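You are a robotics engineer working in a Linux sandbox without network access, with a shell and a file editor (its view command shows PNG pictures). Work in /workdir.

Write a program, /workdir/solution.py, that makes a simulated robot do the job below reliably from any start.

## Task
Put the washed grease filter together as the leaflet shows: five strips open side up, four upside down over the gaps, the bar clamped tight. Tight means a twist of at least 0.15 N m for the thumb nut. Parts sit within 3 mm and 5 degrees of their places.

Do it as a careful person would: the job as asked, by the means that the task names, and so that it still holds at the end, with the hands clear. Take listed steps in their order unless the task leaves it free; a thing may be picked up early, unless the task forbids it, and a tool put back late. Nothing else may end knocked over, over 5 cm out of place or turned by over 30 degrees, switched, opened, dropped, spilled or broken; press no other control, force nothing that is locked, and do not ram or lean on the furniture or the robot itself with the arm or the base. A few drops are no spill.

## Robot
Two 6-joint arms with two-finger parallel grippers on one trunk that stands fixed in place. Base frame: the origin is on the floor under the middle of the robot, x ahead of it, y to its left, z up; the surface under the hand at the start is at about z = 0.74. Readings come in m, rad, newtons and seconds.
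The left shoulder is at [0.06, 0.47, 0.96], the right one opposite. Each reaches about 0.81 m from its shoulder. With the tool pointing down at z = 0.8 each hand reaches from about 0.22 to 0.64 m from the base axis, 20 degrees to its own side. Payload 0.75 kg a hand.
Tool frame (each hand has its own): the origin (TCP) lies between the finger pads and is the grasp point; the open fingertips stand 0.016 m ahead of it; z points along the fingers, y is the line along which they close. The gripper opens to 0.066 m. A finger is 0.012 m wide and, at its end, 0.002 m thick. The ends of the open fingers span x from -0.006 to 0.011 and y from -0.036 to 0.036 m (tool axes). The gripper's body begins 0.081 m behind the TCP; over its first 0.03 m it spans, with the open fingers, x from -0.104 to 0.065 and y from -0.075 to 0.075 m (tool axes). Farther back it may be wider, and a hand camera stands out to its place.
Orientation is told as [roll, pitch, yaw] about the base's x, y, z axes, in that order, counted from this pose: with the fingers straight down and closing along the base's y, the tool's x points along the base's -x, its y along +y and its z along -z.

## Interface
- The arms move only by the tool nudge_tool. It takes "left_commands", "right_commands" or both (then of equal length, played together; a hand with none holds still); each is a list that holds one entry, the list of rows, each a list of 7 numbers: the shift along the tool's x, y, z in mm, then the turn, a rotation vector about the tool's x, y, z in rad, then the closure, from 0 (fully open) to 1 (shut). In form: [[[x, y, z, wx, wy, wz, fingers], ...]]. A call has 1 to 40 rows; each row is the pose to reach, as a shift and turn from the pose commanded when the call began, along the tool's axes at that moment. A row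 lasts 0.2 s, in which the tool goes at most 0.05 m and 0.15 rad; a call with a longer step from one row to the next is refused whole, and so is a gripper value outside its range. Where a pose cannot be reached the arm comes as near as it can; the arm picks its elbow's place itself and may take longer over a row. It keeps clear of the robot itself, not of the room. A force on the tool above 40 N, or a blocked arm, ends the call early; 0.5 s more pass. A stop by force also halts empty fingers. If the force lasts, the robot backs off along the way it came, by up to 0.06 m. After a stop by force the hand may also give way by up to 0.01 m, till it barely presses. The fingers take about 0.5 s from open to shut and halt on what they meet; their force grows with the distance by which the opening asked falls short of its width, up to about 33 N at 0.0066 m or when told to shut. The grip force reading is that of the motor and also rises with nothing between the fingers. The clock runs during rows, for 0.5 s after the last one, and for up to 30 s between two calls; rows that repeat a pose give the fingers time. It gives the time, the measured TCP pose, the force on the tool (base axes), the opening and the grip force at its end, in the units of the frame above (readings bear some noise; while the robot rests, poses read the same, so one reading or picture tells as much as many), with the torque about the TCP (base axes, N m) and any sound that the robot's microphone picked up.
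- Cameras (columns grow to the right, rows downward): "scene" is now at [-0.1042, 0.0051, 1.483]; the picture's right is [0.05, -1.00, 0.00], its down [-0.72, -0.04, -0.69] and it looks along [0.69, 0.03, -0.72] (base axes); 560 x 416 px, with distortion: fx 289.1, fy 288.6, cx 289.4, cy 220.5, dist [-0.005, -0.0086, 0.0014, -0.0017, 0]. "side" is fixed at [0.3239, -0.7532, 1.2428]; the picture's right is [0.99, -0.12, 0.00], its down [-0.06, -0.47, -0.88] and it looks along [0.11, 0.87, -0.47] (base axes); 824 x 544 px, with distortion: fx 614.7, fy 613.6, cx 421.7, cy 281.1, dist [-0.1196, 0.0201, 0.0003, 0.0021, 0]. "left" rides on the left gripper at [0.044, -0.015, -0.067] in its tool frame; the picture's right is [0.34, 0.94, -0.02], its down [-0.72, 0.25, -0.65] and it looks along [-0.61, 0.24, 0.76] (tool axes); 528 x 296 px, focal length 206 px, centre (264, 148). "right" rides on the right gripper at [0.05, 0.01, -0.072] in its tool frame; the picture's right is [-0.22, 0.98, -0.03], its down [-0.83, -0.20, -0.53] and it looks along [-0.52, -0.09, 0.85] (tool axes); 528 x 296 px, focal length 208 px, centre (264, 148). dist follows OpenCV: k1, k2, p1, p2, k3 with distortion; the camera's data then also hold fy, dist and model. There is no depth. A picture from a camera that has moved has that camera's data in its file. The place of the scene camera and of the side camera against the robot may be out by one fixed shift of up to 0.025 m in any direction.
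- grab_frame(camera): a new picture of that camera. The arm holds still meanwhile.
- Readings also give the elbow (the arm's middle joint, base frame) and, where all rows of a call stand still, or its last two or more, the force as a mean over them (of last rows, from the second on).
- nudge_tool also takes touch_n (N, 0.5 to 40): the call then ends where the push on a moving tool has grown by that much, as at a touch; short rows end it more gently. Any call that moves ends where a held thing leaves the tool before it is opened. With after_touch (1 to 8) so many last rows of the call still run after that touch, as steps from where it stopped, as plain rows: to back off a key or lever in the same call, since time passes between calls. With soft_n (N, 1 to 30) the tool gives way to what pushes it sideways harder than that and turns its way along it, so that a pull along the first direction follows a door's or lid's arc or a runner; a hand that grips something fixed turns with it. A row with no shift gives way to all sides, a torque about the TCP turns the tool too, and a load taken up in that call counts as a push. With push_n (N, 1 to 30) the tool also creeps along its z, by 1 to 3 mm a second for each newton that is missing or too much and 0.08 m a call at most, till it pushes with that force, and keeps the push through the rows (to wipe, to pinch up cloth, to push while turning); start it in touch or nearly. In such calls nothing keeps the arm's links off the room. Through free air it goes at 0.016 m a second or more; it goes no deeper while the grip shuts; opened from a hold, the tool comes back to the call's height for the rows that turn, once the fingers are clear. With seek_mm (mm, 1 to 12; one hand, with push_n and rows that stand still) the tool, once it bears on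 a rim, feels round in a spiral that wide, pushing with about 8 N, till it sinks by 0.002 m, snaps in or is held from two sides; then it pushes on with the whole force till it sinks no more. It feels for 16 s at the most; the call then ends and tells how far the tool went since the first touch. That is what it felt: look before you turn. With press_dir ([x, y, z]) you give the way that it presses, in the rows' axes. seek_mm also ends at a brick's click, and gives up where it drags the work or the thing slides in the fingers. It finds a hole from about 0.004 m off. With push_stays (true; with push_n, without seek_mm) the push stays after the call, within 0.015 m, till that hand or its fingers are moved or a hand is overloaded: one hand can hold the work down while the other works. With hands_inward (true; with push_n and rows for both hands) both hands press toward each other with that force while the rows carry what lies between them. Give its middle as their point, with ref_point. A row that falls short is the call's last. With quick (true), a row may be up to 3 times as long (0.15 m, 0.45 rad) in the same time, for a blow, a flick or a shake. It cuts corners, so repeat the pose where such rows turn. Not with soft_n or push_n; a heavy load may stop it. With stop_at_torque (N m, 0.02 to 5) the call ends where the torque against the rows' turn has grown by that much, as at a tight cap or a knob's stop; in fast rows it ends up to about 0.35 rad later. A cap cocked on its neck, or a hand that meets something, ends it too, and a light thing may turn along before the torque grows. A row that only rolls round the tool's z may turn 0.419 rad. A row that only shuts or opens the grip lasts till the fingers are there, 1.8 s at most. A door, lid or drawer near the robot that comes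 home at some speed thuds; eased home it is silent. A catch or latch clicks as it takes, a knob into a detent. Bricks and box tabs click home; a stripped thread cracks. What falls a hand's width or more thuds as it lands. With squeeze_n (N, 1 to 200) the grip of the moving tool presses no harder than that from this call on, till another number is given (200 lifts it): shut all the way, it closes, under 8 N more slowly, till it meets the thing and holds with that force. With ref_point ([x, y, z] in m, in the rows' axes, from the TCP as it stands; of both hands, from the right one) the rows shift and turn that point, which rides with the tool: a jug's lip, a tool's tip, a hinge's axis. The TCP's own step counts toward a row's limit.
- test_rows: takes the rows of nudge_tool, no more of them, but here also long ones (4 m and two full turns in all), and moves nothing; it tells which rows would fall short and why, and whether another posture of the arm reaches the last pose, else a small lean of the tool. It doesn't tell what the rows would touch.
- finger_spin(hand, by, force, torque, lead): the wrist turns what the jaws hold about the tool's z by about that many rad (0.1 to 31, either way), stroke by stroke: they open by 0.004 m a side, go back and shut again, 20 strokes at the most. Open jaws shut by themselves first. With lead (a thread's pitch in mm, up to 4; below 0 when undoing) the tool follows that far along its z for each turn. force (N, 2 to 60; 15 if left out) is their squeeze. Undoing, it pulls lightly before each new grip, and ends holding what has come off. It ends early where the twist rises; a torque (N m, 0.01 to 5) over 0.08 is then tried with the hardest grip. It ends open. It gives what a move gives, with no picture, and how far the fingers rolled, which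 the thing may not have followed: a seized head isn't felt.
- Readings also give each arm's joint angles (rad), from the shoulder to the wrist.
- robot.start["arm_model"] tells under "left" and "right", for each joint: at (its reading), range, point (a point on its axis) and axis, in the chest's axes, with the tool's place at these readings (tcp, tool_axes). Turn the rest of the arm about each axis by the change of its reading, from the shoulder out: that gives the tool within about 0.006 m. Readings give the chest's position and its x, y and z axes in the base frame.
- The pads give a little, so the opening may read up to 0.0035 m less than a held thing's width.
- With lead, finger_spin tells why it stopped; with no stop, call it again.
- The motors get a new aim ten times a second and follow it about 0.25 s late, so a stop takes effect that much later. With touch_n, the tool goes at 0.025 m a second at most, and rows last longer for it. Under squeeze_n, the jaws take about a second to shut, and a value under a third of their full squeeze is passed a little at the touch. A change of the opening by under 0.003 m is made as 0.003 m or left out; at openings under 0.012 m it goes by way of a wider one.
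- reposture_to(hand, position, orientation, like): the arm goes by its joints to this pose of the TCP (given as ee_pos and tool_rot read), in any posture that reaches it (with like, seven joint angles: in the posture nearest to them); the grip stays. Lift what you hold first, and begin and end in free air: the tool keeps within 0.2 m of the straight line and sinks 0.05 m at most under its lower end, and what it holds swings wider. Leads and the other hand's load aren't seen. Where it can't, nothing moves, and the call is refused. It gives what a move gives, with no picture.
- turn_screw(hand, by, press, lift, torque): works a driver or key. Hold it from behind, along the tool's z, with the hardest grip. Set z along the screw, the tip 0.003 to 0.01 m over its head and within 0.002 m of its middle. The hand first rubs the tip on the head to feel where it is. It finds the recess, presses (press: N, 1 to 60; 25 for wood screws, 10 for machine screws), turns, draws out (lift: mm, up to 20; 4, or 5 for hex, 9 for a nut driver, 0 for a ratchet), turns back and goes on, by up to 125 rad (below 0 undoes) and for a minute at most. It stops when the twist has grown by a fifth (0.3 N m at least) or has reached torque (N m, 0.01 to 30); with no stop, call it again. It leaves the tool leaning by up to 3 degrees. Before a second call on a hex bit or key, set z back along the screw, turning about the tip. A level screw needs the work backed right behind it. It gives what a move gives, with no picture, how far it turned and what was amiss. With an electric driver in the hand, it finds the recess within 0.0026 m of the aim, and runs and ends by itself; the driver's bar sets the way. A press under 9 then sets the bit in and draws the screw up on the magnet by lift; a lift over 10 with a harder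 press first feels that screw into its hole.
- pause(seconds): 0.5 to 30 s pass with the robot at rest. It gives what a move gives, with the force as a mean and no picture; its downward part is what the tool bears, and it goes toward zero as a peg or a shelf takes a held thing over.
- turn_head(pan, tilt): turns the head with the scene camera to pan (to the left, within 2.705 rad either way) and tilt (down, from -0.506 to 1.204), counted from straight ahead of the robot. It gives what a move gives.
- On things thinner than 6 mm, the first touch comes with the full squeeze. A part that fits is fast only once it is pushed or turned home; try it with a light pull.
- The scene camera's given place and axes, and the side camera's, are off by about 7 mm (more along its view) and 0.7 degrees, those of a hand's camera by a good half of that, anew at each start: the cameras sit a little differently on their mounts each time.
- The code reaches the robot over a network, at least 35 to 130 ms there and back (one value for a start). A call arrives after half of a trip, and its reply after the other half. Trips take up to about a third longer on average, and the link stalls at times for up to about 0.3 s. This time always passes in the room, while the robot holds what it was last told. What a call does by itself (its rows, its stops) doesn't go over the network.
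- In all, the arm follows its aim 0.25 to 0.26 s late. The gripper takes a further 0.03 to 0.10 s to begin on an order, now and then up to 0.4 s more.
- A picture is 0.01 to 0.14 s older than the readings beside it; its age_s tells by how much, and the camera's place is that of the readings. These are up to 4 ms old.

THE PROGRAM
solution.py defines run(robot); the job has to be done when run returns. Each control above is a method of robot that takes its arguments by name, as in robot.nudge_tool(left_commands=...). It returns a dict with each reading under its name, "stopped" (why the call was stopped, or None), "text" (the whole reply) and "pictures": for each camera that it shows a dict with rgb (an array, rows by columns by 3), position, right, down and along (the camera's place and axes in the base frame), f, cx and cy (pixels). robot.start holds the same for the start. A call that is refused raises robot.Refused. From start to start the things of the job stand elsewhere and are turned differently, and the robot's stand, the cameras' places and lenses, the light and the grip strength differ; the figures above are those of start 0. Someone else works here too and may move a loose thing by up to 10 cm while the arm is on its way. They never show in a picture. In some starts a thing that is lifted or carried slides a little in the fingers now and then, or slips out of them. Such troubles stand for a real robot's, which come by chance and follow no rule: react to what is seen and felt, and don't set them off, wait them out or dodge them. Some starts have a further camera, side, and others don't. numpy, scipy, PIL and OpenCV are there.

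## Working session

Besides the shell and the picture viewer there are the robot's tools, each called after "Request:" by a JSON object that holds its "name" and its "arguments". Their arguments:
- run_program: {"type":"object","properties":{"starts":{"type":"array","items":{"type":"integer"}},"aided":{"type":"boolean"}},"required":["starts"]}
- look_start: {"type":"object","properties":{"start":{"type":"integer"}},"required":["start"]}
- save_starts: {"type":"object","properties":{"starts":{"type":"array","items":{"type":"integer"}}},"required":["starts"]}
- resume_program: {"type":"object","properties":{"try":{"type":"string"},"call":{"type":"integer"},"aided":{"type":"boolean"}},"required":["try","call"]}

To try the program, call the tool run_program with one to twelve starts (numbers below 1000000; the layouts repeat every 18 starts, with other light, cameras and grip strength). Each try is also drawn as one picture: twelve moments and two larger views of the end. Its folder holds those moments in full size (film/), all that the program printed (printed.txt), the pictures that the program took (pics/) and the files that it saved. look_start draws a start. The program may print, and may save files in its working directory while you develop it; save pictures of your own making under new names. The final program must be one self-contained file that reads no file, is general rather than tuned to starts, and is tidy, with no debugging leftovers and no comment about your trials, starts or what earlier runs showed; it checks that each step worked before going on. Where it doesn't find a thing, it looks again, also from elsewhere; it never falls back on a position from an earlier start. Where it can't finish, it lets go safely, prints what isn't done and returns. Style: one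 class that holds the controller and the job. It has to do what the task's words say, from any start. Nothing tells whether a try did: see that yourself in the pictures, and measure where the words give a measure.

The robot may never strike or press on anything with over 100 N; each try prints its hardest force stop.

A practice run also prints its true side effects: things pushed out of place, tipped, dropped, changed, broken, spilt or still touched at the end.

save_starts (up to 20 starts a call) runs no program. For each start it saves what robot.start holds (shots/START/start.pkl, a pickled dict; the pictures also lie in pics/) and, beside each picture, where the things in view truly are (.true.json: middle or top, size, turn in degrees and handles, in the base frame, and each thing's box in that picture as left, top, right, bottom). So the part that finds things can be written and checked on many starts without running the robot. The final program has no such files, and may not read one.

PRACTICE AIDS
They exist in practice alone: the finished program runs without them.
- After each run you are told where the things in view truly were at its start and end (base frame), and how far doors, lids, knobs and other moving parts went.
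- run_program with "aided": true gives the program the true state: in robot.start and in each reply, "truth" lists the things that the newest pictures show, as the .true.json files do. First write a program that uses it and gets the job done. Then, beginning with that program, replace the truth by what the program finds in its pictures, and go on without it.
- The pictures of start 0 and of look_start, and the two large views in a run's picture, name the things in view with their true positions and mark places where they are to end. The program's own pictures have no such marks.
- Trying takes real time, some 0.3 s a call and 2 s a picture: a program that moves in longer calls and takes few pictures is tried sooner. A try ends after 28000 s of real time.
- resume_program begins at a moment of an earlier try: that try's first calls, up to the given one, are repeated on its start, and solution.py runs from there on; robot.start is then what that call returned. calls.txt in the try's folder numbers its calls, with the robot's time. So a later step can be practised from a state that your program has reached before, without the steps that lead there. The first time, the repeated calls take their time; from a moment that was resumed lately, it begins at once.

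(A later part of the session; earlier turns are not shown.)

```bash
cd /workdir && ls && wc -l src/*.py && cat src/a_geometry.py
```

```text
dev
pics
runs
shots
solution.py
src
start0
v
  456 src/a_geometry.py
  373 src/b_vision.py
  144 src/c_job.py
  170 src/d_motion.py
  227 src/e_find.py
  188 src/f_plan.py
  166 src/g_handle.py
  114 src/h_nuts.py
 1838 total
"""Puts a baffle grease filter together: nine strips, the clamp bar and two thumb nuts.

All parts are found by fitting edge models to pictures. The filter's frame and the robot's
own fingers serve as the targets on which the arms and the hand cameras are calibrated.
Poses are 4 x 4 matrices in the base frame, lengths are metres unless said otherwise.
"""
import functools
import itertools
from types import SimpleNamespace as Record

import cv2
import numpy as np
from scipy.optimize import least_squares, linear_sum_assignment
from scipy.spatial.transform import Rotation

HANDS = {"left": 1, "right": -1}
OTHER = {"left": "right", "right": "left"}
JOINTS = [0, 1, 3, 4, 5, 6]
DOWN = np.diag([-1.0, 1.0, -1.0, 1.0])
WRIST = 0.2
REACH = 0.58
FULL_REACH = 0.598
JOINT_MARGINS = np.array([0.12, 0.03, 0.12, 0.12, 0.12, 0.12])
DECK = Record(front=0.178, top=0.88, side=0.66, slope=0.55)
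OPEN = 0.066
TIP = np.array([0.0036, 0.0, 0.016])

# Twists on a nut in N m: the job asks for 0.15, and the rest allows for the readings' error.
TWIST = Record(felt=0.1, stop=0.2, enough=0.2, aim=0.27)
MAX_SETBACKS = 8

# The filter's proportions. Its size is measured, as a factor on these.
PITCH = 0.05
FRAME = Record(x=0.1461, y=0.0912, top=0.0281, inner_x=0.11685, inner_y=0.08645, ledge_y=0.06915,
               ledge=0.00235, block_y=0.07585, block_top=0.0259, stud_x=0.1315, stud_r=0.0026,
               stud_top=0.048, lower=0.0034, upper=0.0117, bar=0.03, thread=0.0405, tight=0.0345)
STRIP = Record(x=0.0852, y=0.0154, z=0.0082, wall=0.0009, width=0.0319)
BAR = Record(x=0.1455, y=0.0115, top=0.003, grip_x=0.036, grip_y=0.0066, grip_top=0.0262,
             hole_r=0.004)
NUT = Record(r=0.0131, hub=0.0046, top=0.017, hole_r=0.0032, lead=0.001)
BOARD = Record(x=0.407, y=0.1535, z=0.0117)

# Camera stations for the left hand; the right one's are their mirror images.
# On the frame: the aim's shift along it, the eye's offset from the aim, the hand's yaw.
CALIBRATION_VIEWS = ((0.03, -0.12, 0.05, 0.32, 0.0), (0.06, -0.02, 0.1, 0.24, 0.5),
                     (0.02, -0.18, 0.02, 0.2, -0.2), (0.05, -0.08, 0.2, 0.24, -1.2),
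                     (0.05, -0.02, 0.06, 0.24, -1.7), (0.04, -0.08, 0.04, 0.27, 1.5),
                     (0.04, -0.02, 0.06, 0.28, 2.6), (0.02, -0.08, 0.0, 0.25, 3.2),
                     (0.04, -0.1, 0.14, 0.26, 0.3))
# On a stud: the eye's offset from it and the hand's yaw.
STUD_VIEWS = ((-0.17, 0.06, 0.15, -0.3), (0.0, 0.17, 0.19, -1.3))
# Over the table: the aim's x and y, how far ahead of it the eye is, the hand's yaw.
SURVEY_VIEWS = ((0.25, 0.1, 0.03, 0.0), (0.42, 0.08, -0.06, 0.0), (0.57, 0.08, -0.14, 0.0),
                (0.25, 0.3, 0.02, -1.4), (0.42, 0.22, 0.0, -1.4), (0.55, 0.32, -0.04, -1.4),
                (0.42, 0.42, 0.0, -1.4), (0.24, 0.42, 0.02, 0.0), (0.38, 0.34, -0.03, 0.0),
                (0.58, 0.44, -0.08, 0.0), (0.23, 0.57, 0.1, 0.0), (0.45, 0.57, -0.04, 0.0),
                (0.66, 0.28, -0.12, 0.0))
WORK_AREA = ((0.1, 0.8), (-0.65, 0.75))

# What the planner counts for things, in units of about one awkward grasp.
COST = Record(pinch=1.0, slant=2.5, mishap=1.5, easy=2.2, relay=2.5, slide=2.5, out_of_reach=8.0)


# ---------------------------------------------------------------- poses

def rigid(rotation, position):
    matrix = np.eye(4)
    matrix[:3, :3], matrix[:3, 3] = rotation, position
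    return matrix


def shift(x=0.0, y=0.0, z=0.0):
    return rigid(np.eye(3), (x, y, z))


def turn(x=0.0, y=0.0, z=0.0):
    return rigid(cv2.Rodrigues(np.array([x, y, z], float))[0], 0.0)


def inverse(pose):
    return rigid(pose[:3, :3].T, -pose[:3, :3].T @ pose[:3, 3])


def from_vector(vector):
    return shift(*vector[:3]) @ turn(*vector[3:])


def to_vector(pose):
    return np.r_[pose[:3, 3], Rotation.from_matrix(pose[:3, :3]).as_rotvec()]


def apply(pose, points):
    return np.asarray(points) @ pose[:3, :3].T + pose[:3, 3]


def adjoint(pose):
    """Carries small shifts and turns from the axes of pose into the axes it is given in."""
    rotation = pose[:3, :3]
    return np.block([[rotation, np.cross(pose[:3, 3], rotation.T).T], [np.zeros((3, 3)), rotation]])


def between(start, end, share):
    return start @ from_vector(share * to_vector(inverse(start) @ end))


def line(start, end, step=0.008):
    count = int(norm((end - start)[:3, 3]) / step) + 1
    return [between(start, end, (k + 1) / count) for k in range(count)]


def heading(pose):
    return np.arctan2(pose[1, 0], pose[0, 0])


def level_at(pose, height):
    return shift(*pose[:2, 3], height) @ turn(z=heading(pose))


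def norm(vectors):
    return np.linalg.norm(vectors, axis=-1)


def unit(vectors):
    return vectors / (norm(vectors)[..., None] + 1e-12)


def spread(across, up, lean, swing, pose=None):
    """The root of a pose's covariance in its own axes, told about its z or else the vertical."""
    root = np.diag([across, across, up, lean, lean, swing])
    return root if pose is None else adjoint(rigid(pose[:3, :3].T, 0.0)) @ root


# ---------------------------------------------------------------- kinematics

def chain_of(start, hand):
    model, chest = start["arm_model"][hand], np.array(start["chest position"])
    axes = Rotation.from_matrix(np.array(model["tool_axes"]).T).as_matrix()
    return Record(at=np.array(model["at"])[JOINTS], limits=np.array(model["range"])[JOINTS],
                  points=np.array(model["point"])[JOINTS] + chest,
                  axes=unit(np.array(model["axis"])[JOINTS]),
                  tool=rigid(axes, np.array(model["tcp"]) + chest))


def forward(chain, angles, with_jacobian=False):
    pose, axes, points = np.eye(4), [], []
    for axis, point, angle in zip(chain.axes, chain.points, angles - chain.at):
        axes.append(pose[:3, :3] @ axis)
        points.append(apply(pose, point))
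        rotation = cv2.Rodrigues(axis * angle)[0]
        pose = pose @ rigid(rotation, point - rotation @ point)
    pose = pose @ chain.tool
    if not with_jacobian:
        return pose
    return pose, np.c_[np.cross(axes, pose[:3, 3] - points), axes].T


def backward(chain, pose, angles):
    """The joint angles near the given ones that bring the tool to pose."""
    for _ in range(40):
        reached, jacobian = forward(chain, angles, True)
        error = np.r_[(pose - reached)[:3, 3], to_vector(pose @ inverse(reached))[3:]]
        if np.abs(error).max() < 1e-6:
            break
        step = np.linalg.solve(jacobian.T @ jacobian + 1e-6 * np.eye(6), jacobian.T @ error)
        angles = angles + step / max(1.0, np.abs(step).max() / 0.5)
    return angles


def parking_pose(hand):
    return shift(0.26, 0.55 * HANDS[hand], 1.05) @ DOWN


def wrist_of(pose):
    return pose[:3, 3] - WRIST * pose[:3, 2]


def stretch(chain, pose):
    return norm(wrist_of(pose) - chain.points[1])


def in_range(chain, angles, margin):
    return ((angles > chain.limits[:, 0] + margin) & (angles < chain.limits[:, 1] - margin)).all()


def body_clearance(points):
    """How far the nearest of some points is ahead of the robot's deck and shoulders."""
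    x, y, z = np.moveaxis(points, -1, 0)
    return np.min(x - DECK.front + DECK.slope * (z - DECK.top).clip(min=0), axis=-1,
                  initial=1.0, where=np.abs(y) < DECK.side)


def give(chain, angles):
    """How far each joint hangs off its aim, and how far friction lets it trail, in rad."""
    load = 0.042 * max(norm((wrist_of(forward(chain, angles)) - chain.points[1])[:2]) - 0.2, 0.07)
    return (np.array([0.0, 0.005 + load, 0.011, 0.0, 0.001, 0.0]),
            np.array([0.004, load, 0.008, 0.003, 0.002, 0.006]))


def posture(chain, pose, reach, margin):
    """Joint angles for pose with the elbow up and the wrist bent down, or None."""
    if not 0.15 < stretch(chain, pose) < reach:
        return None
    way = wrist_of(pose) - chain.points[1]
    angles = np.array([np.arctan2(way[1], way[0]) * chain.axes[0, 2], 0.3, 1.4, 0.0, 1.4, 0.0])
    reached, jacobian = forward(chain, angles, True)
    angles[5] = to_vector(pose @ inverse(reached))[3:] @ jacobian[3:, 5]
    angles = backward(chain, pose, angles)
    angles[5] = (angles[5] + np.pi) % (2 * np.pi) - np.pi
    exact = np.abs(forward(chain, angles) - pose).max() < 1e-4
    usual = abs(angles[3]) < 1.4 and angles[4] > 0.3
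    return angles if exact and usual and in_range(chain, angles, margin) else None


# ---------------------------------------------------------------- shapes

def box(x, y, z):
    return np.sort(np.array([x, y, z], float).T, axis=0)


def corners(solid):
    return np.array(list(itertools.product(*solid.T)))


def box_edges(solid):
    return [(a, b) for a, b in itertools.combinations(corners(solid), 2) if (a != b).sum() == 1]


def ring(x, z, radius, count):
    angles = np.linspace(0, 2 * np.pi, count + 1)
    radius = 2 * radius / (1 + np.cos(np.pi / count))
    points = np.c_[x + radius * np.cos(angles), radius * np.sin(angles), np.full(count + 1, z)]
    return list(zip(points, points[1:]))


def shape_of(edges, solids, size=1.0, rods=(), dark=()):
    """Edges, the boxes that hide them, upright rods (x, radius, foot, top) and black spots."""
    edges = size * np.array(edges, float)
    blocks = [*solids, *(box((x - r, x + r), (-r, r), heights) for x, r, *heights in rods)]
    return Record(edges=edges, solids=size * np.reshape(solids, (-1, 2, 3)), blocks=size * np.array(blocks),
                  rods=size * np.reshape(rods, (-1, 4)), dark=size * np.reshape(dark, (-1, 3)),
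                  bounds=np.array([edges.min((0, 1)) * (1, 1, 0), edges.max((0, 1))]))


def frame_shape(size):
    f, edges, solids, rods = FRAME, [], [], []
    outline = [(-0.00805, f.ledge), (-0.00805, 0.0211), (-0.00585, f.block_top),
               (0.00585, f.block_top), (0.00805, 0.0211), (0.00805, f.ledge)]
    for side in (-1, 1):
        x, y, inner_x, inner_y = side * np.array([f.x, f.y, f.inner_x, f.inner_y])
        solids += [box((inner_x, x), (-y, y), (0, f.top)), box((-x, x), (inner_y, y), (0, f.top)),
                   box((-x, x), (side * f.ledge_y, y), (0, f.ledge))]
        for b, z in ((f.inner_y, f.top), (f.ledge_y, 0)):
            edges.append(((inner_x, -b, z), (inner_x, b, z)))
        for b, z in ((inner_y, f.top), (inner_y, f.ledge), (side * f.ledge_y, f.ledge)):
            edges.append(((-inner_x, b, z), (inner_x, b, z)))
        for a in (-inner_x, inner_x):
            edges += [((a, inner_y, f.ledge), (a, inner_y, f.top)),
                      ((a, inner_y, f.ledge), (a, side * f.ledge_y, f.ledge))]
        for middle in (np.arange(4) - 1.5) * PITCH:
            face = np.array([(middle + a, side * f.block_y, z) for a, z in outline])
            back = np.array([(middle + a, inner_y, z) for a, z in outline])
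            edges += [(ends[k - 1], ends[k]) for ends in (face, back) for k in range(6)]
            edges += [(face[k], back[k]) for k in (0, 2, 3, 5)]
            solids += [box((middle - a, middle + a), (side * f.block_y, y), (0, z))
                       for a, z in outline[3:5]]
        rods.append((side * f.stud_x, f.stud_r, f.top, f.stud_top))
        edges += ring(side * f.stud_x, f.stud_top, f.stud_r, 6)
    return shape_of(edges + box_edges(box((-f.x, f.x), (-f.y, f.y), (0, f.top))), solids, size, rods)


def strip_shape(size, roll=0.0):
    """A channel along x, open side up unless rolled over."""
    x, y, z, wall = STRIP.x, STRIP.y, STRIP.z, STRIP.wall
    edges, solids = [], [box((-x, x), (-y, y), (-z, wall - z))]
    for side in (-1, 1):
        solids.append(box((-x, x), (side * y, side * (y - wall)), (-z, z)))
        edges += [((-x, side * b, c), (x, side * b, c))
                  for b, c in ((y, z), (y, -z), (y - wall, wall - z))]
        end = [(side * x, b, c) for b, c in ((-y, z), (-y, -z), (y, -z), (y, z))]
        edges += zip(end, end[1:])
    edges, solids = apply(turn(x=roll), edges), np.sort(apply(turn(x=roll), solids), axis=1)
    foot = (0, 0, edges[..., 2].min())
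    edges, solids = edges - foot, solids - foot
    return shape_of(edges[edges[..., 2].min(1) > 0.002] if roll else edges, solids, size)


def bar_shape(size):
    """A flat plate along x with two holes and a black grip."""
    solids = [box((-BAR.x, BAR.x), (-BAR.y, BAR.y), (0, BAR.top)),
              box((-BAR.grip_x, BAR.grip_x), (-BAR.grip_y, BAR.grip_y), (BAR.top, BAR.grip_top))]
    edges = [(a, b) for solid in solids for a, b in box_edges(solid) if a[2] > 0]
    for side in (-1, 1):
        edges += ring(side * FRAME.stud_x, BAR.top, BAR.hole_r, 8)
    return shape_of(edges, solids, size, dark=[(x, 0, 0.02) for x in (-0.025, 0, 0.025)])


def nut_shape(size):
    """A knurled disc that stands on a narrow hub."""
    edges = ring(0, NUT.hub, NUT.r, 20) + ring(0, NUT.top, NUT.r, 20) + ring(0, NUT.top, NUT.hole_r, 8)
    dark = [(x, y, 0.011) for x in (-0.005, 0.005) for y in (-0.005, 0.005)]
    return shape_of(edges, [], size, [(0, NUT.r, NUT.hub, NUT.top)], dark)


def board_shape(x, y):
    solid = box((-x, x), (-y, y), (-BOARD.z, 0))
    return shape_of(box_edges(solid), [solid])


def finger_hulls(gap):
    """Convex pieces that wrap the fingers, in the tool's axes."""
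    wedge = [(x, y, 16) for x in (-1.5, 8.5) for y in (0, 2.3)]
    wedge += [(x, y, -46) for x in (-24, 21.5) for y in (5, 29)]
    heel = [(x, y, z) for y in (4, 29)
            for x, z in ((16, -24), (27, -40), (29, -46), (27, -54), (24, -64), (-30, -64), (-26, -46))]
    return [(np.array(piece) / 1000 + (0, gap / 2, 0)) * (1, side, 1)
            for piece in (wedge, heel) for side in (-1, 1)]


def body_hulls():
    """Boxes that wrap the rest of a hand: slide, wrist, bracket and camera."""
    return [corners(box(*sides)) / 1000 for sides in (
        ((-28, 28), (-77, 77), (-105, -62)), ((-40, 32), (-35, 35), (-230, -100)),
        ((-106, -25), (-28, 28), (-135, -81)), ((25, 72), (-32, 32), (-96, -62)))]


def finger_outline(gap):
    """Points on the fingers' silhouette and its directions, with the finger to one same side."""
    points, directions = [], []
    for side in (-1, 1):
        path = np.array([(-21.1, 5.5, -39.9), (-1.2, 0, 16), (8.4, 0, 16), (8.4, 2.2, 16),
                         (14.7, 15.5, -14.9)])
        path = (path / 1000 + (0, gap / 2, 0)) * (1, side, 1)
        for a, b, count in zip(path, path[1:], (30, 8, 0, 24)):
            points += [a + (b - a) * t for t in np.linspace(0.12, 0.9, count)]
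            directions += [side * unit(a - b)] * count
    return np.array(points), np.array(directions)


def lattice(solid, spacing):
    return np.array(list(itertools.product(
        *(np.linspace(a, b, int((b - a) / spacing) + 2) for a, b in solid.T))))


@functools.cache
def hand_points(gap):
    """Points on a hand's surface, the fingertips' first."""
    points = [(TIP[0] + x, side * (gap / 2 + y), TIP[2] - back)
              for back in (0, 0.003, 0.006, 0.009, 0.012, 0.016, 0.02, 0.026, 0.034, 0.045, 0.06)
              for x in (-0.0048 - 0.36 * back, 0, 0.0048 + 0.21 * back)
              for y in (0, 0.0022 + 0.43 * back) for side in (-1, 1)]
    return np.concatenate([points, *(lattice(hull[[0, -1]], 0.04) for hull in body_hulls())])


def distances(points, pose, solids):
    """How far points are from the nearest of some boxes; below nought inside."""
    local = np.moveaxis(apply(inverse(pose), points), -1, 0)
    return np.min([np.max([np.abs(x - (a + b) / 2) - (b - a) / 2 for x, a, b in zip(local, *solid)], 0)
                   for solid in solids], axis=0)


def placed(poses, points):
    """The points as each of many poses places them."""
    poses = np.asarray(poses)
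    return points @ poses[..., :3, :3].swapaxes(-1, -2) + poses[..., None, :3, 3]


def footprint(shape, spacing=0.016):
    return lattice(shape.bounds * (1, 1, 0), spacing)[::2]


def outline(thing):
    return apply(thing.pose, footprint(thing.shape))


def middle(thing):
    return apply(thing.pose, thing.shape.bounds.mean(0))


def ground_gap(points, thing):
    """The least distance, seen from above, of each row of points from a thing."""
    column = thing.shape.bounds + [[0, 0, -1], [0, 0, 1]]
    return distances(points, level_at(thing.pose, 0.75), [column]).min(-1)


def grasps_at(places, depths, headings, width, slant=0.0):
    """Tool poses in a part's axes, with the fingertips some depth under a place. Where the hand
    comes in at a sideways slant, the part squares up to the fingers as they close."""
    attitudes = [(lean, 0) for lean in (0, -0.16, 0.16, -0.32, 0.32, -0.48, 0.48, -0.68, 0.68)]
    attitudes += [(0, roll) for roll in (-slant, slant) if slant]
    grasps = []
    for (x, y, top, cost), depth, angle in itertools.product(places, depths, headings):
        place = shift(x, y, top - depth) @ turn(z=angle)
        for lean, roll in attitudes:
            tool = turn(y=lean) @ DOWN @ shift(*-TIP)
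            grasps.append(Record(
                pose=place @ tool, approach=place @ turn(x=roll) @ tool, lean=lean, depth=depth,
                width=width, opening=max(width + 0.0075, 0.0125),
                cost=cost + 7 * lean ** 2 + 1.2 * (depth < depths[0]) + COST.slant * bool(roll)))
    return grasps


def kinds_of(size):
    """For each kind of part its shape, its grasps and the turns that leave it as it is."""
    half, full = (0, np.pi), np.arange(16) * np.pi / 8

    def along_strip(y, cost):
        return [(size * x, size * y, size * 2 * STRIP.z, cost + 900 * x * x)
                for x in np.arange(-3, 4) * 0.015]

    across = grasps_at(along_strip(0, 0), (0.011, 0.007), half, size * STRIP.width, 0.2)
    by_wall = grasps_at(along_strip(-STRIP.y, COST.pinch) + along_strip(STRIP.y, COST.pinch),
                        (0.011, 0.007), half, 0.0013, 0.35)
    by_grip = grasps_at([(size * x, 0, size * BAR.grip_top, 3000 * x * x) for x in np.arange(-2, 3) * 0.01],
                        (0.016, 0.01), half, size * 2 * BAR.grip_y, 0.3)
    by_rim = grasps_at([(0, 0, size * NUT.top, 0)], (0.01, 0.006), full, size * 2 * NUT.r)
    by_end = grasps_at([(size * side * FRAME.stud_x, size * y, size * FRAME.top, 200 * y * y)
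                        for side in (-1, 1) for y in (-0.07, -0.05, -0.03, 0.03, 0.05, 0.07)],
                       (0.0062,), (-np.pi / 2, np.pi / 2), size * (FRAME.x - FRAME.inner_x))
    return {name: Record(name=name, shape=shape, grasps=grasps, turns=[turn(z=a) for a in turns],
                         costs=np.array([grasp.cost for grasp in grasps]),
                         wrists=np.array([wrist_of(grasp.pose) for grasp in grasps]),
                         hands=np.array([apply(g.approach, hand_points(g.opening)) for g in grasps]))
            for name, shape, grasps, turns in (
                ("lower strip", strip_shape(size), across + by_wall, half),
                ("upper strip", strip_shape(size, np.pi), across, half),
                ("bar", bar_shape(size), by_grip, half),
                ("nut", nut_shape(size), by_rim, full),
                ("frame", frame_shape(size), by_end, (0,)))}


def way_in(depth, tilt, wiggle):
    """A part's poses on its way into a seat, in the seat's axes. A strip is tilted one way or the
    other: it dips one end in and brings that up to the wall, so that the other end goes clear."""
    slip = tilt * (0.0027 + wiggle)
    heights = (0.01, 0, -0.001, -0.011) if tilt else (0.005, 0, -0.003, -0.008)
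    marks = np.cumsum([0, 3, 13 if wiggle else 3, 4])
    way = []
    for k in range(marks[-1] + 1):
        x, z, pitch, radius = (np.interp(k, marks, values) for values in (
            (-slip, -slip, slip, slip), heights, (0.07, 0.07, 0.07, 0.035), (0, 0.4, 1, 0)))
        way.append(shift(x + wiggle * radius * np.cos(k) * (not tilt), wiggle * radius * np.sin(k), depth + z)
                   @ turn(y=tilt * pitch))
    return np.array(way + [shift(z=-0.002)])


def seats_of(size):
    """The parts' places in the frame in the leaflet's order, and how deep each goes in."""
    rows = (("lower strip", np.arange(-2, 3) * PITCH, FRAME.lower, FRAME.top),
            ("upper strip", np.arange(-1.5, 2) * PITCH, FRAME.upper, FRAME.top),
            ("bar", [0], FRAME.bar, FRAME.stud_top),
            ("nut", [-FRAME.stud_x, FRAME.stud_x], FRAME.thread, FRAME.stud_top))
    return [Record(name=name, pose=shift(size * x, 0, size * z) @ turn(z=np.pi / 2 * ("strip" in name)),
                   depth=size * (mouth - z), part=None, turned=0.0, twist=0.0)
            for name, places, z, mouth in rows for x in places]
```

```bash
cd /workdir && cat src/b_vision.py src/c_job.py
```

```text
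# ---------------------------------------------------------------- pictures

def view_of(picture):
    """A picture without distortion, with its camera."""
    focal = np.array([picture["f"], picture.get("fy", picture["f"])])
    centre = np.array([picture["cx"], picture["cy"]]) - 0.5
    rgb = np.ascontiguousarray(picture["rgb"])
    if picture.get("dist") is not None:
        matrix = np.array([[focal[0], 0, centre[0]], [0, focal[1], centre[1]], [0, 0, 1]])
        rgb = cv2.undistort(rgb, matrix, np.array(picture["dist"], float))
    lab = cv2.cvtColor(rgb.astype(np.float32) / 255, cv2.COLOR_RGB2Lab)
    gain = np.clip(70 / max(np.percentile(lab[..., 0], 85), 1), 0.8, 2.0)
    axes = Rotation.from_matrix(np.c_[picture["right"], picture["down"], picture["along"]])
    return Record(lab=lab * np.float32(gain * np.array([1, 1.5, 1.5])), focal=focal, centre=centre,
                  pose=rigid(axes.as_matrix(), picture["position"]),
                  free=np.ones(lab.shape[:2], np.uint8), field=None)


def project(view, points):
    """Pixels of points given in the camera's axes."""
    return points[..., :2] / np.maximum(points[..., 2:], 1e-3) * view.focal + view.centre


def pixels_of(view, points):
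    return project(view, apply(inverse(view.pose), points))


def read(image, pixels, method=cv2.INTER_LINEAR):
    pixels = np.float32(pixels)
    return cv2.remap(image, pixels[..., 0], pixels[..., 1], method, borderMode=cv2.BORDER_REPLICATE)


def in_sight(view, pixels):
    size = np.array(view.free.shape[::-1])
    inner = np.clip(np.rint(pixels), 3, size - 4).astype(int)
    return (np.abs(inner - pixels) <= 0.5).all(-1) & (view.free[inner[..., 1], inner[..., 0]] > 0)


def blank_out(view, hulls):
    """Marks what lies behind these convex bodies as unseen."""
    for hull in hulls:
        points = apply(inverse(view.pose), hull)
        if points[:, 2].mean() > 0:
            outline = cv2.convexHull(np.int32(np.rint(project(view, points))))
            cv2.fillConvexPoly(view.free, outline, 0)
            cv2.polylines(view.free, [outline], True, 0, 8)


def doubled(normals):
    return np.c_[normals[:, 0] ** 2 - normals[:, 1] ** 2, 2 * normals.prod(1)]


def edge_field(view):
    """For each pixel the edge's strength, 0 to 1, as a vector at twice the angle of its normal."""
    if view.field is None:
        smooth = cv2.GaussianBlur(view.lab, (0, 0), 0.7)
        gx, gy = cv2.Sobel(smooth, -1, 1, 0) / 8, cv2.Sobel(smooth, -1, 0, 1) / 8
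        field = np.dstack([(gx * gx - gy * gy).sum(2), 2 * (gx * gy).sum(2)])
        field = cv2.GaussianBlur(field, (0, 0), 0.7)
        view.field = field * (view.free / (norm(field) + 5.0))[..., None]
    return view.field


def hidden(points, eye, shape):
    """Which points the shape hides from the eye, all in the shape's axes."""
    rays = eye - points
    rays = np.where(np.abs(rays) < 1e-9, 1e-9, rays)
    a = (shape.solids[:, 0] + 1.5e-4 - points[:, None]) / rays[:, None]
    b = (shape.solids[:, 1] - 1.5e-4 - points[:, None]) / rays[:, None]
    covered = (np.maximum(a, b).min(2).clip(max=1) > np.minimum(a, b).max(2).clip(min=0)).any(1)
    for x, radius, foot, top in shape.rods:
        a, b = (np.array([[foot + 1.5e-4], [top - 1.5e-4]]) - points[:, 2]) / rays[:, 2]
        enter, leave = np.minimum(a, b).clip(min=0), np.maximum(a, b).clip(max=1)
        start, way = points[:, :2] - (x, 0), rays[:, :2]
        nearest = np.clip(-(start * way).sum(1) / (way * way).sum(1), enter, leave)
        covered |= (leave > enter) & (norm(start + nearest[:, None] * way) < 0.97 * radius)
    return covered


def edge_samples(view, shape, pose, others=(), spacing=6):
    """Points on the edges that the view shows, in the shape's axes, their directions and edges."""
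    to_camera = inverse(view.pose) @ pose
    eye, edges = inverse(to_camera)[:3, 3], [shape.edges]
    for x, radius, foot, top in shape.rods:
        a, b = radius * unit(np.array([-eye[1], eye[0] - x]))
        edges.append([[(x + s * a, s * b, foot), (x + s * a, s * b, top)] for s in (-1, 1)])
    edges = np.concatenate(edges)
    ends = apply(to_camera, edges)
    depth = np.maximum(ends[..., 2], 0.05)
    length = norm(np.diff(ends[..., :2] / depth[..., None], axis=1)[:, 0]) * view.focal[0]
    counts = np.clip(np.ceil(length / spacing - 0.25), 0, 150).astype(int)
    index = np.repeat(np.arange(len(edges)), counts)
    t = (np.arange(len(index)) - (np.cumsum(counts) - counts)[index] + 0.5) / counts[index]
    t = t * depth[index, 0] / (t * depth[index, 0] + (1 - t) * depth[index, 1])
    directions = edges[index, 1] - edges[index, 0]
    points = edges[index, 0] + directions * t[:, None]
    seen = apply(to_camera, points)
    keep = (seen[:, 2] > 0.03) & in_sight(view, project(view, seen))
    keep[keep] = ~hidden(points[keep], eye, shape)
    for other in others:
        into = inverse(other.pose) @ pose
        keep[keep] = ~hidden(apply(into, points[keep]), apply(into, eye), other.shape)
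    return points[keep], unit(directions[keep]), index[keep]


def edge_normals(view, pose, points, directions):
    pixels = pixels_of(view, apply(pose, points))
    along = unit(pixels_of(view, apply(pose, points + 1e-4 * directions)) - pixels)
    return pixels, along[:, ::-1] * (-1, 1)


def edge_peaks(view, pixels, normals, reach, rising=False):
    """Where along each normal the colour changes fastest, and how far each such place counts."""
    steps = np.arange(-reach - 1.5, reach + 1.6, 0.5)
    line = pixels[:, None] + steps[:, None] * normals[:, None]
    along = (normals[:, ::-1] * (1, -1))[:, None]
    profile = np.mean([read(view.lab, line + k * along, cv2.INTER_CUBIC) for k in (-1.5, 0, 1.5)], 0)
    slope = (profile[:, 4:] + profile[:, 3:-1] - profile[:, 1:-3] - profile[:, :-4]) / 3
    slope = slope[..., 0].clip(min=0) if rising else norm(slope)
    a, b, c = slope[:, :-2], slope[:, 1:-1], slope[:, 2:]
    peak = np.where((b > a) & (b >= c), b, 0)
    offsets = steps[3:-3] + (peak > 0) * 0.25 * (c - a) / np.maximum(2 * b - a - c, 1e-6)
    return offsets, peak ** 2 / (peak ** 2 + 4) * np.sqrt(peak / (peak.max(1, keepdims=True) + 1e-6))


def align(views, sampler, pose, expected, root, widths=(2.0, 1.3, 0.9, 0.7), rising=False):
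    """Draws a model's edges onto those in the pictures, held back toward the expected pose."""
    stiffness = np.linalg.inv(root @ root.T)
    for width in widths:
        batches = []
        for view in views:
            points, directions = sampler(view, pose)
            if len(points):
                pixels, normals = edge_normals(view, pose, points, directions)
                peaks = edge_peaks(view, pixels, normals, np.ceil(2.5 * width + 1), rising)
                batches.append((view, points, pixels, normals, *peaks))
        if not batches:
            return Record(pose=pose, score=0.0, count=0, information=np.zeros((6, 6)))
        for _ in range(4):
            information, pull, matched = np.zeros((6, 6)), np.zeros(6), []
            for view, points, pixels, normals, offsets, strengths in batches:
                to_camera = inverse(view.pose) @ pose
                seen = apply(to_camera, points)
                misses = offsets - ((project(view, seen) - pixels) * normals).sum(1)[:, None]
                votes = strengths * np.exp(-0.5 * (misses / width) ** 2)
                total = votes.sum(1)
                weights = total / (total + 0.25)
                slope = normals * view.focal / seen[:, 2:]
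                slope = np.c_[slope, -(slope * seen[:, :2]).sum(1) / seen[:, 2]] @ to_camera[:3, :3]
                jacobian = np.c_[slope, np.cross(points, slope)]
                weighted = jacobian.T * weights / (2 * width) ** 2
                information += weighted @ jacobian
                pull += weighted @ ((votes * misses).sum(1) / (total + 1e-9))
                matched.extend(weights)
            pull -= stiffness @ to_vector(inverse(expected) @ pose)
            pose = pose @ from_vector(np.linalg.solve(information + stiffness, pull))
    return Record(pose=pose, score=np.mean(matched), count=len(matched), information=information)


def refine(views, shape, pose, root, others=(), expected=None, **options):
    def sampler(view, at):
        return edge_samples(view, shape, at, others)[:2]
    return align(views, sampler, pose, pose if expected is None else expected, root, **options)


def edge_votes(view, pose, points, directions):
    """How clearly, 0 to 1, the picture has an edge at each of these points along its direction."""
    pixels, normals = edge_normals(view, pose, points, directions)
    offsets, strengths = edge_peaks(view, pixels, normals, 2)
    votes = (strengths * np.exp(-0.5 * offsets ** 2)).sum(1).clip(max=1)
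    agreement = (unit(read(edge_field(view), pixels[None])[0]) * doubled(normals)).sum(1)
    return np.sqrt(votes) * agreement.clip(min=0)


def support(views, shape, pose, others=()):
    """How well the pictures bear out a pose, 0 to 1. A short edge that is missing counts too."""
    totals, counts = np.zeros((2, len(shape.edges) + 2 * len(shape.rods)))
    for view in views:
        points, directions, index = edge_samples(view, shape, pose, others, 4)
        if len(points):
            np.add.at(totals, index, edge_votes(view, pose, points, directions))
            np.add.at(counts, index, 1)
    if counts.sum() < 12:
        return 0.0
    proof = np.exp(np.average(np.log((totals + 0.5) / (counts + 1)), weights=counts / (counts + 12)))
    return proof * min(0.4 + darkness(views, apply(pose, shape.dark)), 1) if len(shape.dark) else proof


def hollowness(views, shape, pose):
    """How clearly slanting views show the corners of a strip's floor, as only an open one can."""
    length, width, _ = shape.bounds[1]
    votes = [0.5]
    for view in best_views(views, shape, pose, 8):
        eye = apply(inverse(pose), view.pose[:3, 3])
        points = np.linspace((-0.8 * length, 0, 0.001), (0.8 * length, 0, 0.001), 20)
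        points[:, 1] = -0.94 * width * np.sign(eye[1])
        if 0.3 < abs(eye[1]) / eye[2] < 1.2:
            seen = in_sight(view, pixels_of(view, apply(pose, points)))
            votes.extend(edge_votes(view, pose, points, np.array([1, 0, 0]))[seen])
    return np.mean(votes)


def right_way_up(views, part):
    """A factor on a strip's proof for whether it looks as open or as closed as it should."""
    if "strip" not in part.kind.name:
        return 1.0
    hollow = hollowness(views, part.shape, part.pose)
    return min(0.35 + hollow, 1) if "lower" in part.kind.name else min(1.25 - hollow, 0.9)


def best_views(views, shape, pose, count):
    """The views that show most of a shape, from near and from above."""
    def worth(view):
        way = view.pose[:3, 3] - pose[:3, 3]
        seen = in_sight(view, pixels_of(view, apply(pose, corners(shape.bounds))))
        return (seen.mean() - 0.3) * way[2] / norm(way) ** 2
    return [view for view in sorted(views, key=worth, reverse=True)[:count] if worth(view) > 0]


def search(views, shape, pose, root, others=(), draws=1500):
    """The best fit within a spread around pose: random trials, narrowed down, then aligned."""
    batches, random = [], np.random.default_rng(0)
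    for view in views:
        points, directions, _ = edge_samples(view, shape, pose, others)
        keep = random.permutation(len(points))[:max(60, 300 // len(views))]
        if len(keep) > 5:
            _, normals = edge_normals(view, pose, points[keep], directions[keep])
            batches.append((view, np.float32(points[keep]), np.float32(doubled(normals))))
    trials = random.normal(size=(draws, root.shape[1]))
    for blur, scatter in ((3.0, 0.4), (2.0, 0.2), (1.4, 0.1), (1.0, 0.05), (0.8, 0.0)):
        moves = trials @ root.T
        turns = Rotation.from_rotvec(moves[:, 3:]).as_matrix()
        score, count = np.zeros(len(moves)), 1
        for view, points, wanted in batches:
            to_camera = inverse(view.pose) @ pose
            seen = points @ np.float32(to_camera[:3, :3] @ turns).transpose(0, 2, 1)
            seen += np.float32(apply(to_camera, moves[:, :3]))[:, None]
            field = read(cv2.GaussianBlur(edge_field(view), (0, 0), blur), project(view, seen))
            score += (field[..., 0] * wanted[:, 0] + field[..., 1] * wanted[:, 1]).clip(min=0).sum(1)
            count += len(points)
        trials = trials[np.argsort(0.002 * (trials ** 2).sum(1) - score / count)[:30]]
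        if scatter:
            trials = np.repeat(trials, 20, axis=0)
            trials = trials + scatter * random.normal(size=trials.shape)
    fits = [refine(views, shape, pose @ from_vector(root @ trial), root, others, pose)
            for trial in (trials[0], trials[15])]
    return max(fits, key=lambda fit: fit.score)


def best_fit(views, shape, guesses, others, margin):
    """The proof and pose of the best of some searches; later ones must be better by a margin."""
    best = (-1.0, None)
    for guess, root in guesses:
        pose = search(views, shape, guess, root, others).pose
        proof = support(views, shape, pose, others)
        if proof > best[0] + margin:
            best = (proof, pose)
    return best


def fit_fingers(view, gap):
    """The tool's pose as a hand camera shows it, from the fingers' dark silhouette."""
    points, directions = finger_outline(gap)
    _, normals = edge_normals(view, np.eye(4), points, directions)
    place = np.zeros(3)
    for step, blur in ((0.003, 4.0), (0.0007, 1.5)):
        light = cv2.GaussianBlur(np.minimum(view.lab[..., 0], 40), (0, 0), blur)
        trials = place + step * np.array(list(itertools.product(range(-6, 7), repeat=3)))
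        pixels = pixels_of(view, points + trials[:, None])
        contrast = read(light, pixels + blur * normals) - read(light, pixels - blur * normals)
        place = trials[contrast.mean(1).argmax()]
    root = adjoint(view.pose) @ spread(0.005, 0.006, 0.005, 0.005)
    return align([view], lambda *_: (points, directions), shift(*place), np.eye(4), root,
                 (3.0, 2.0, 1.2, 0.7, 0.5), rising=True)


def darkness(views, points):
    """The share of the sightings of these points in which they look black."""
    shades = []
    for view in views:
        pixels = pixels_of(view, points)
        shades.extend(read(view.lab, pixels[None])[0, in_sight(view, pixels), 0])
    return np.mean(np.array(shades) < 45) if shades else 1.0


def plan_view(views, area, height, cell=0.002):
    """The views' edges and colours laid onto a level plane, steep and near views counting most."""
    x, y = np.meshgrid(np.arange(*area[0], cell), np.arange(*area[1], cell))
    grid = np.float32(np.dstack([x, y, np.full_like(x, height)]))
    field, colour, total = np.zeros(x.shape, complex), np.zeros(grid.shape), np.zeros(x.shape)
    for view in views:
        pixels = pixels_of(view, grid)
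        distance = norm(grid - view.pose[:3, 3])
        weight = in_sight(view, pixels) * (view.pose[2, 3] - height) ** 3 / distance ** 4
        edge = read(edge_field(view), pixels)
        normal = np.sqrt(edge[..., 0] + 1j * edge[..., 1])
        along_y, along_x = np.gradient(pixels[..., 0] - 1j * pixels[..., 1])
        normal = (normal * along_x).real + 1j * (normal * along_y).real
        field += weight * norm(edge) * (normal / (np.abs(normal) + 1e-9)) ** 2
        colour += weight[..., None] * read(view.lab, pixels)
        total += weight
    return Record(field=field / (total + 0.1), colour=np.float32(colour / (total[..., None] + 1e-9)),
                  seen=total > 0.1, corner=np.array([area[0][0], area[1][0]]), cell=cell)


def turned(plan, angle):
    """Lays a plan's x along a heading: a function for its images, and one from pixels to places."""
    rows, columns = plan.field.shape
    rotation = turn(z=angle)[:2, :2]
    size = np.int32(np.abs(rotation.T) @ (columns, rows))
    matrix = np.c_[rotation, np.array([columns, rows]) / 2 - rotation @ size / 2]

    def warp(image):
        return cv2.warpAffine(np.float32(image), matrix, tuple(size),
                              flags=cv2.INTER_LINEAR | cv2.WARP_INVERSE_MAP)
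    return warp, lambda column, row: plan.corner + plan.cell * matrix @ (column, row, 1)


def line_evidence(plan, angle):
    """How much each cell of a plan looks like an edge along this heading."""
    strength = np.abs(plan.field)
    agreement = -(plan.field * np.exp(-2j * angle)).real / (strength + 1e-9)
    return strength * agreement.clip(min=0) ** 3


def best_pair(evidence, unlike, spacing):
    """The strength and the rows of two edges about so far apart, with the sought hue between."""
    rows = np.arange(len(evidence))
    steps = evidence * (np.roll(unlike, 5, 0) - np.roll(unlike, -5, 0))
    steps = np.convolve(steps.sum(1), (1, 2, 1), "same")
    strength = np.outer(steps.clip(min=0), -steps) * (np.abs((rows - rows[:, None]) / spacing - 1) < 0.06)
    return strength.max(), *np.unravel_index(strength.argmax(), strength.shape)


def summits(score, count):
    rows, columns = np.nonzero((score >= cv2.dilate(score, np.ones((7, 7)))) & (score > 0.05))
    best = np.argsort(-score[rows, columns])[:count]
    return zip(score[rows, columns][best], columns[best], rows[best])


def rectangles(plan, half_length, half_width, count, headings=(0, np.pi)):
    """The likeliest level poses, at height nought, of a rectangle's outline in a plan."""
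    a, b, found = round(half_length / plan.cell), round(half_width / plan.cell), []
    for angle in np.arange(*headings, 0.004 / half_length):
        warp, place = turned(plan, angle)
        sides = cv2.blur(warp(line_evidence(plan, angle)), (2 * a + 1, 3))
        ends = cv2.blur(warp(line_evidence(plan, angle + np.pi / 2)), (5, 2 * b + 1))
        score = (np.sqrt(np.abs(np.roll(sides, b, 0) * np.roll(sides, -b, 0)))
                 + max(0.25, b / a) * (np.roll(ends, a, 1) + np.roll(ends, -a, 1)))
        found += [(value, shift(*place(column, row)) @ turn(z=angle))
                  for value, column, row in summits(score, count)]
    chosen = []
    for _, pose in sorted(found, key=lambda entry: -entry[0]):
        offsets = [np.abs(inverse(other) @ pose) for other in chosen]
        if all(o[0, 3] > 0.03 or o[1, 3] > 0.008 or o[1, 0] > 0.2 for o in offsets):
            chosen.append(pose)
        if len(chosen) == count:
            break
    return chosen


def dark_spots(plan, radius, count):
    """The likeliest places of a black disc in a plan."""
    light = np.float32(np.where(plan.seen, plan.colour[..., 0], 30).clip(25, 55) / 30)
    radius /= plan.cell
    size = 2 * int(1.5 * radius) + 1
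    around = cv2.morphologyEx(light, cv2.MORPH_CLOSE,
                              cv2.getStructuringElement(cv2.MORPH_ELLIPSE, (size, size)))
    score = cv2.GaussianBlur(around - light, (0, 0), 0.6 * radius)
    return [shift(*(plan.corner + plan.cell * np.array([column, row])))
            for _, column, row in summits(score, count)]


class Setback(Exception):
    """A step did not work out; the job looks again and goes on from what it finds."""


class FilterAssembly:
    def __init__(self, robot):
        self.robot, self.reading = robot, robot.start
        self.arms = {}
        for hand in HANDS:
            read_pose = self.read_pose(hand)
            mount = inverse(read_pose) @ view_of(robot.start["pictures"][hand]).pose
            self.arms[hand] = Record(chain=chain_of(robot.start, hand), told_mount=mount, mount=mount,
                                     offsets=np.zeros(6), command=read_pose, closure=0.0,
                                     bias=np.zeros(6), lead=np.zeros(6), fingers=None,
                                     part=None, grasp=None, hold=None, origin=None)
        self.size = self.level = self.frame = self.board = self.kinds = None
        self.parts, self.seats, self.phantoms, self.mishaps = [], [], [], []

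    # ------------------------------------------------------------ readings

    def read_pose(self, hand):
        rotation = Rotation.from_euler("xyz", self.reading[f"{hand}_tool_rot"]).as_matrix()
        return rigid(rotation, self.reading[f"{hand}_ee_pos"]) @ DOWN

    def angles(self, hand, pose=None):
        near = np.array(self.reading[f"{hand}_joint angles"])[JOINTS]
        return backward(self.arms[hand].chain, self.read_pose(hand) if pose is None else pose, near)

    def tool(self, hand):
        """Where the tool truly is."""
        arm = self.arms[hand]
        return forward(arm.chain, self.angles(hand) + arm.offsets)

    def nearest_hand(self, pose):
        return "left" if pose[1, 3] > 0 else "right"

    def gap(self, hand):
        return self.reading[f"{hand}_finger_gap"]

    def look(self, hand):
        """A new picture of a hand's camera, with the hands blanked out."""
        arm = self.arms[hand]
        view = view_of(self.robot.grab_frame(camera=hand)["pictures"][hand])
        view.hand, view.angles = hand, self.angles(hand, view.pose @ inverse(arm.told_mount))
        view.tool = forward(arm.chain, view.angles + arm.offsets)
        view.pose = view.tool @ arm.mount
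        blank_out(view, [apply(view.tool, hull) for hull in finger_hulls(self.gap(hand))])
        blank_out(view, [apply(self.tool(OTHER[hand]), hull)
                         for hull in finger_hulls(self.gap(OTHER[hand])) + body_hulls()])
        return view

    def look_with_both(self):
        return [self.look(hand) for hand in HANDS]

    # ------------------------------------------------------------ calibration

    def calibrate_fingers(self, hand):
        arm, view = self.arms[hand], self.look(hand)
        view.pose, view.free[:] = arm.told_mount, 1
        fit = fit_fingers(view, self.gap(hand))
        if fit.score < 0.55:
            raise Setback(f"the {hand} camera doesn't show its fingers clearly")
        arm.mount = arm.fingers = inverse(fit.pose) @ arm.told_mount

    def spot_frame(self, view, level, sizes):
        """The best fit of the frame anywhere in one view, and its size."""
        plan = plan_view([view], ((0.15, 0.8), (-0.45, 0.55)), level + FRAME.top, 0.003)
        fits = [(search([view], frame_shape(size), shift(z=level) @ pose,
                        spread(0.01, 0.008, 0.01, 0.03), draws=500), size)
                for size in sizes for pose in rectangles(plan, size * FRAME.x, size * FRAME.y, 8)]
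        return max(fits, key=lambda entry: entry[0].score * (entry[0].count > 90))

    def adjust(self, views, guess):
        """Fits joint offsets, camera mounts and the frame to its sightings; gives each view the
        spread within which it should show the frame."""
        scales = np.r_[np.tile(np.r_[0.02, 0.02, 0.02, 0.05, 0.04, 0.05, [0.0005] * 3, [0.005] * 3], 2),
                       0.02, 0.02, 0.015, 0.02, 0.03]

        def assume(values):
            values = values * scales
            for arm, own in zip(self.arms.values(), values[:24].reshape(2, 12)):
                arm.offsets = own[:6]
                arm.mount = shift(*TIP) @ from_vector(own[6:]) @ shift(*-TIP) @ arm.fingers
            self.frame.pose = guess.pose @ shift(*values[24:27]) @ turn(z=values[27])
            self.size = guess.size + values[28]
            for view in views:
                arm = self.arms[view.hand]
                view.pose = forward(arm.chain, view.angles + arm.offsets) @ arm.mount
            poses = np.array([inverse(view.pose) @ self.frame.pose for view in views])
            poses[:, :3, 3] /= self.size
            return poses

        def misfits(values):
            rows = [values]
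            for view, pose in zip(views, assume(values)):
                if view.sighting:
                    miss = view.sighting.weight @ to_vector(inverse(view.sighting.pose) @ pose)
                    view.misfit = norm(miss)
                    rows.append(miss * np.sqrt(np.log1p(miss @ miss / 16) * 16 / (miss @ miss)))
            return np.concatenate(rows)

        result = least_squares(misfits, guess.values, ftol=1e-3, max_nfev=12)
        guess.values = result.x
        root = np.linalg.cholesky(np.linalg.inv(result.jac.T @ result.jac))
        varied = np.array([assume(result.x + 0.1 * column) for column in root.T])
        for k, (view, pose) in enumerate(zip(views, assume(result.x))):
            moves = 10 * np.array([to_vector(inverse(pose) @ other) for other in varied[:, k]]).T
            moves = np.c_[moves, 1.5 * self.play(view, self.frame.pose)]
            view.root = np.linalg.cholesky(moves @ moves.T)
        self.frame.shape = frame_shape(self.size)

    def play(self, view, pose):
        """How far what calibration leaves over may shift a pose seen in this view."""
        wrist = view.pose @ inverse(self.arms[view.hand].mount) @ shift(z=-WRIST)
        return adjoint(inverse(pose) @ wrist) @ spread(0.0004, 0.0004, 0.002, 0.003)

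    def sight_frame(self, view, draws):
        fit = search([view], self.frame.shape, self.frame.pose, view.root, draws=draws)
        view.sighting, view.score = None, fit.score * (fit.count > 100)
        if view.score > 0.6:
            play = self.play(view, fit.pose)
            covariance = np.linalg.inv(fit.information + np.eye(6)) + play @ play.T
            pose = inverse(view.pose) @ fit.pose
            pose[:3, 3] /= self.size
            view.sighting = Record(pose=pose, weight=np.linalg.inv(np.linalg.cholesky(covariance)))

    def calibrate(self, views):
        guess = Record(pose=self.frame.pose, size=self.size, values=np.zeros(29))
        for view in views:
            view.sighting = None
        for trusted, draws in ((1, 5000), (4, 2000), (None, 600), (None, 100)):
            self.adjust(views, guess)
            for view in views:
                self.sight_frame(view, draws)
            if draws == 5000: DEBUG(np.array([view.score for view in views]))  #D
            for hand in HANDS if trusted else ():
                own = sorted((view for view in views if view.hand == hand), key=lambda v: -v.score)
                for view in own[trusted:]:
                    view.sighting = None
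        self.adjust(views, guess)
        for hand in HANDS:
            if sum(view.hand == hand and view.misfit < 6 for view in views if view.sighting) < 6:
                raise Setback(f"the {hand} camera's sightings of the frame don't agree")
        DEBUG('misfit', np.array([v.misfit if v.sighting else -1 for v in views]).round(1), 'size', self.size)  #D
```

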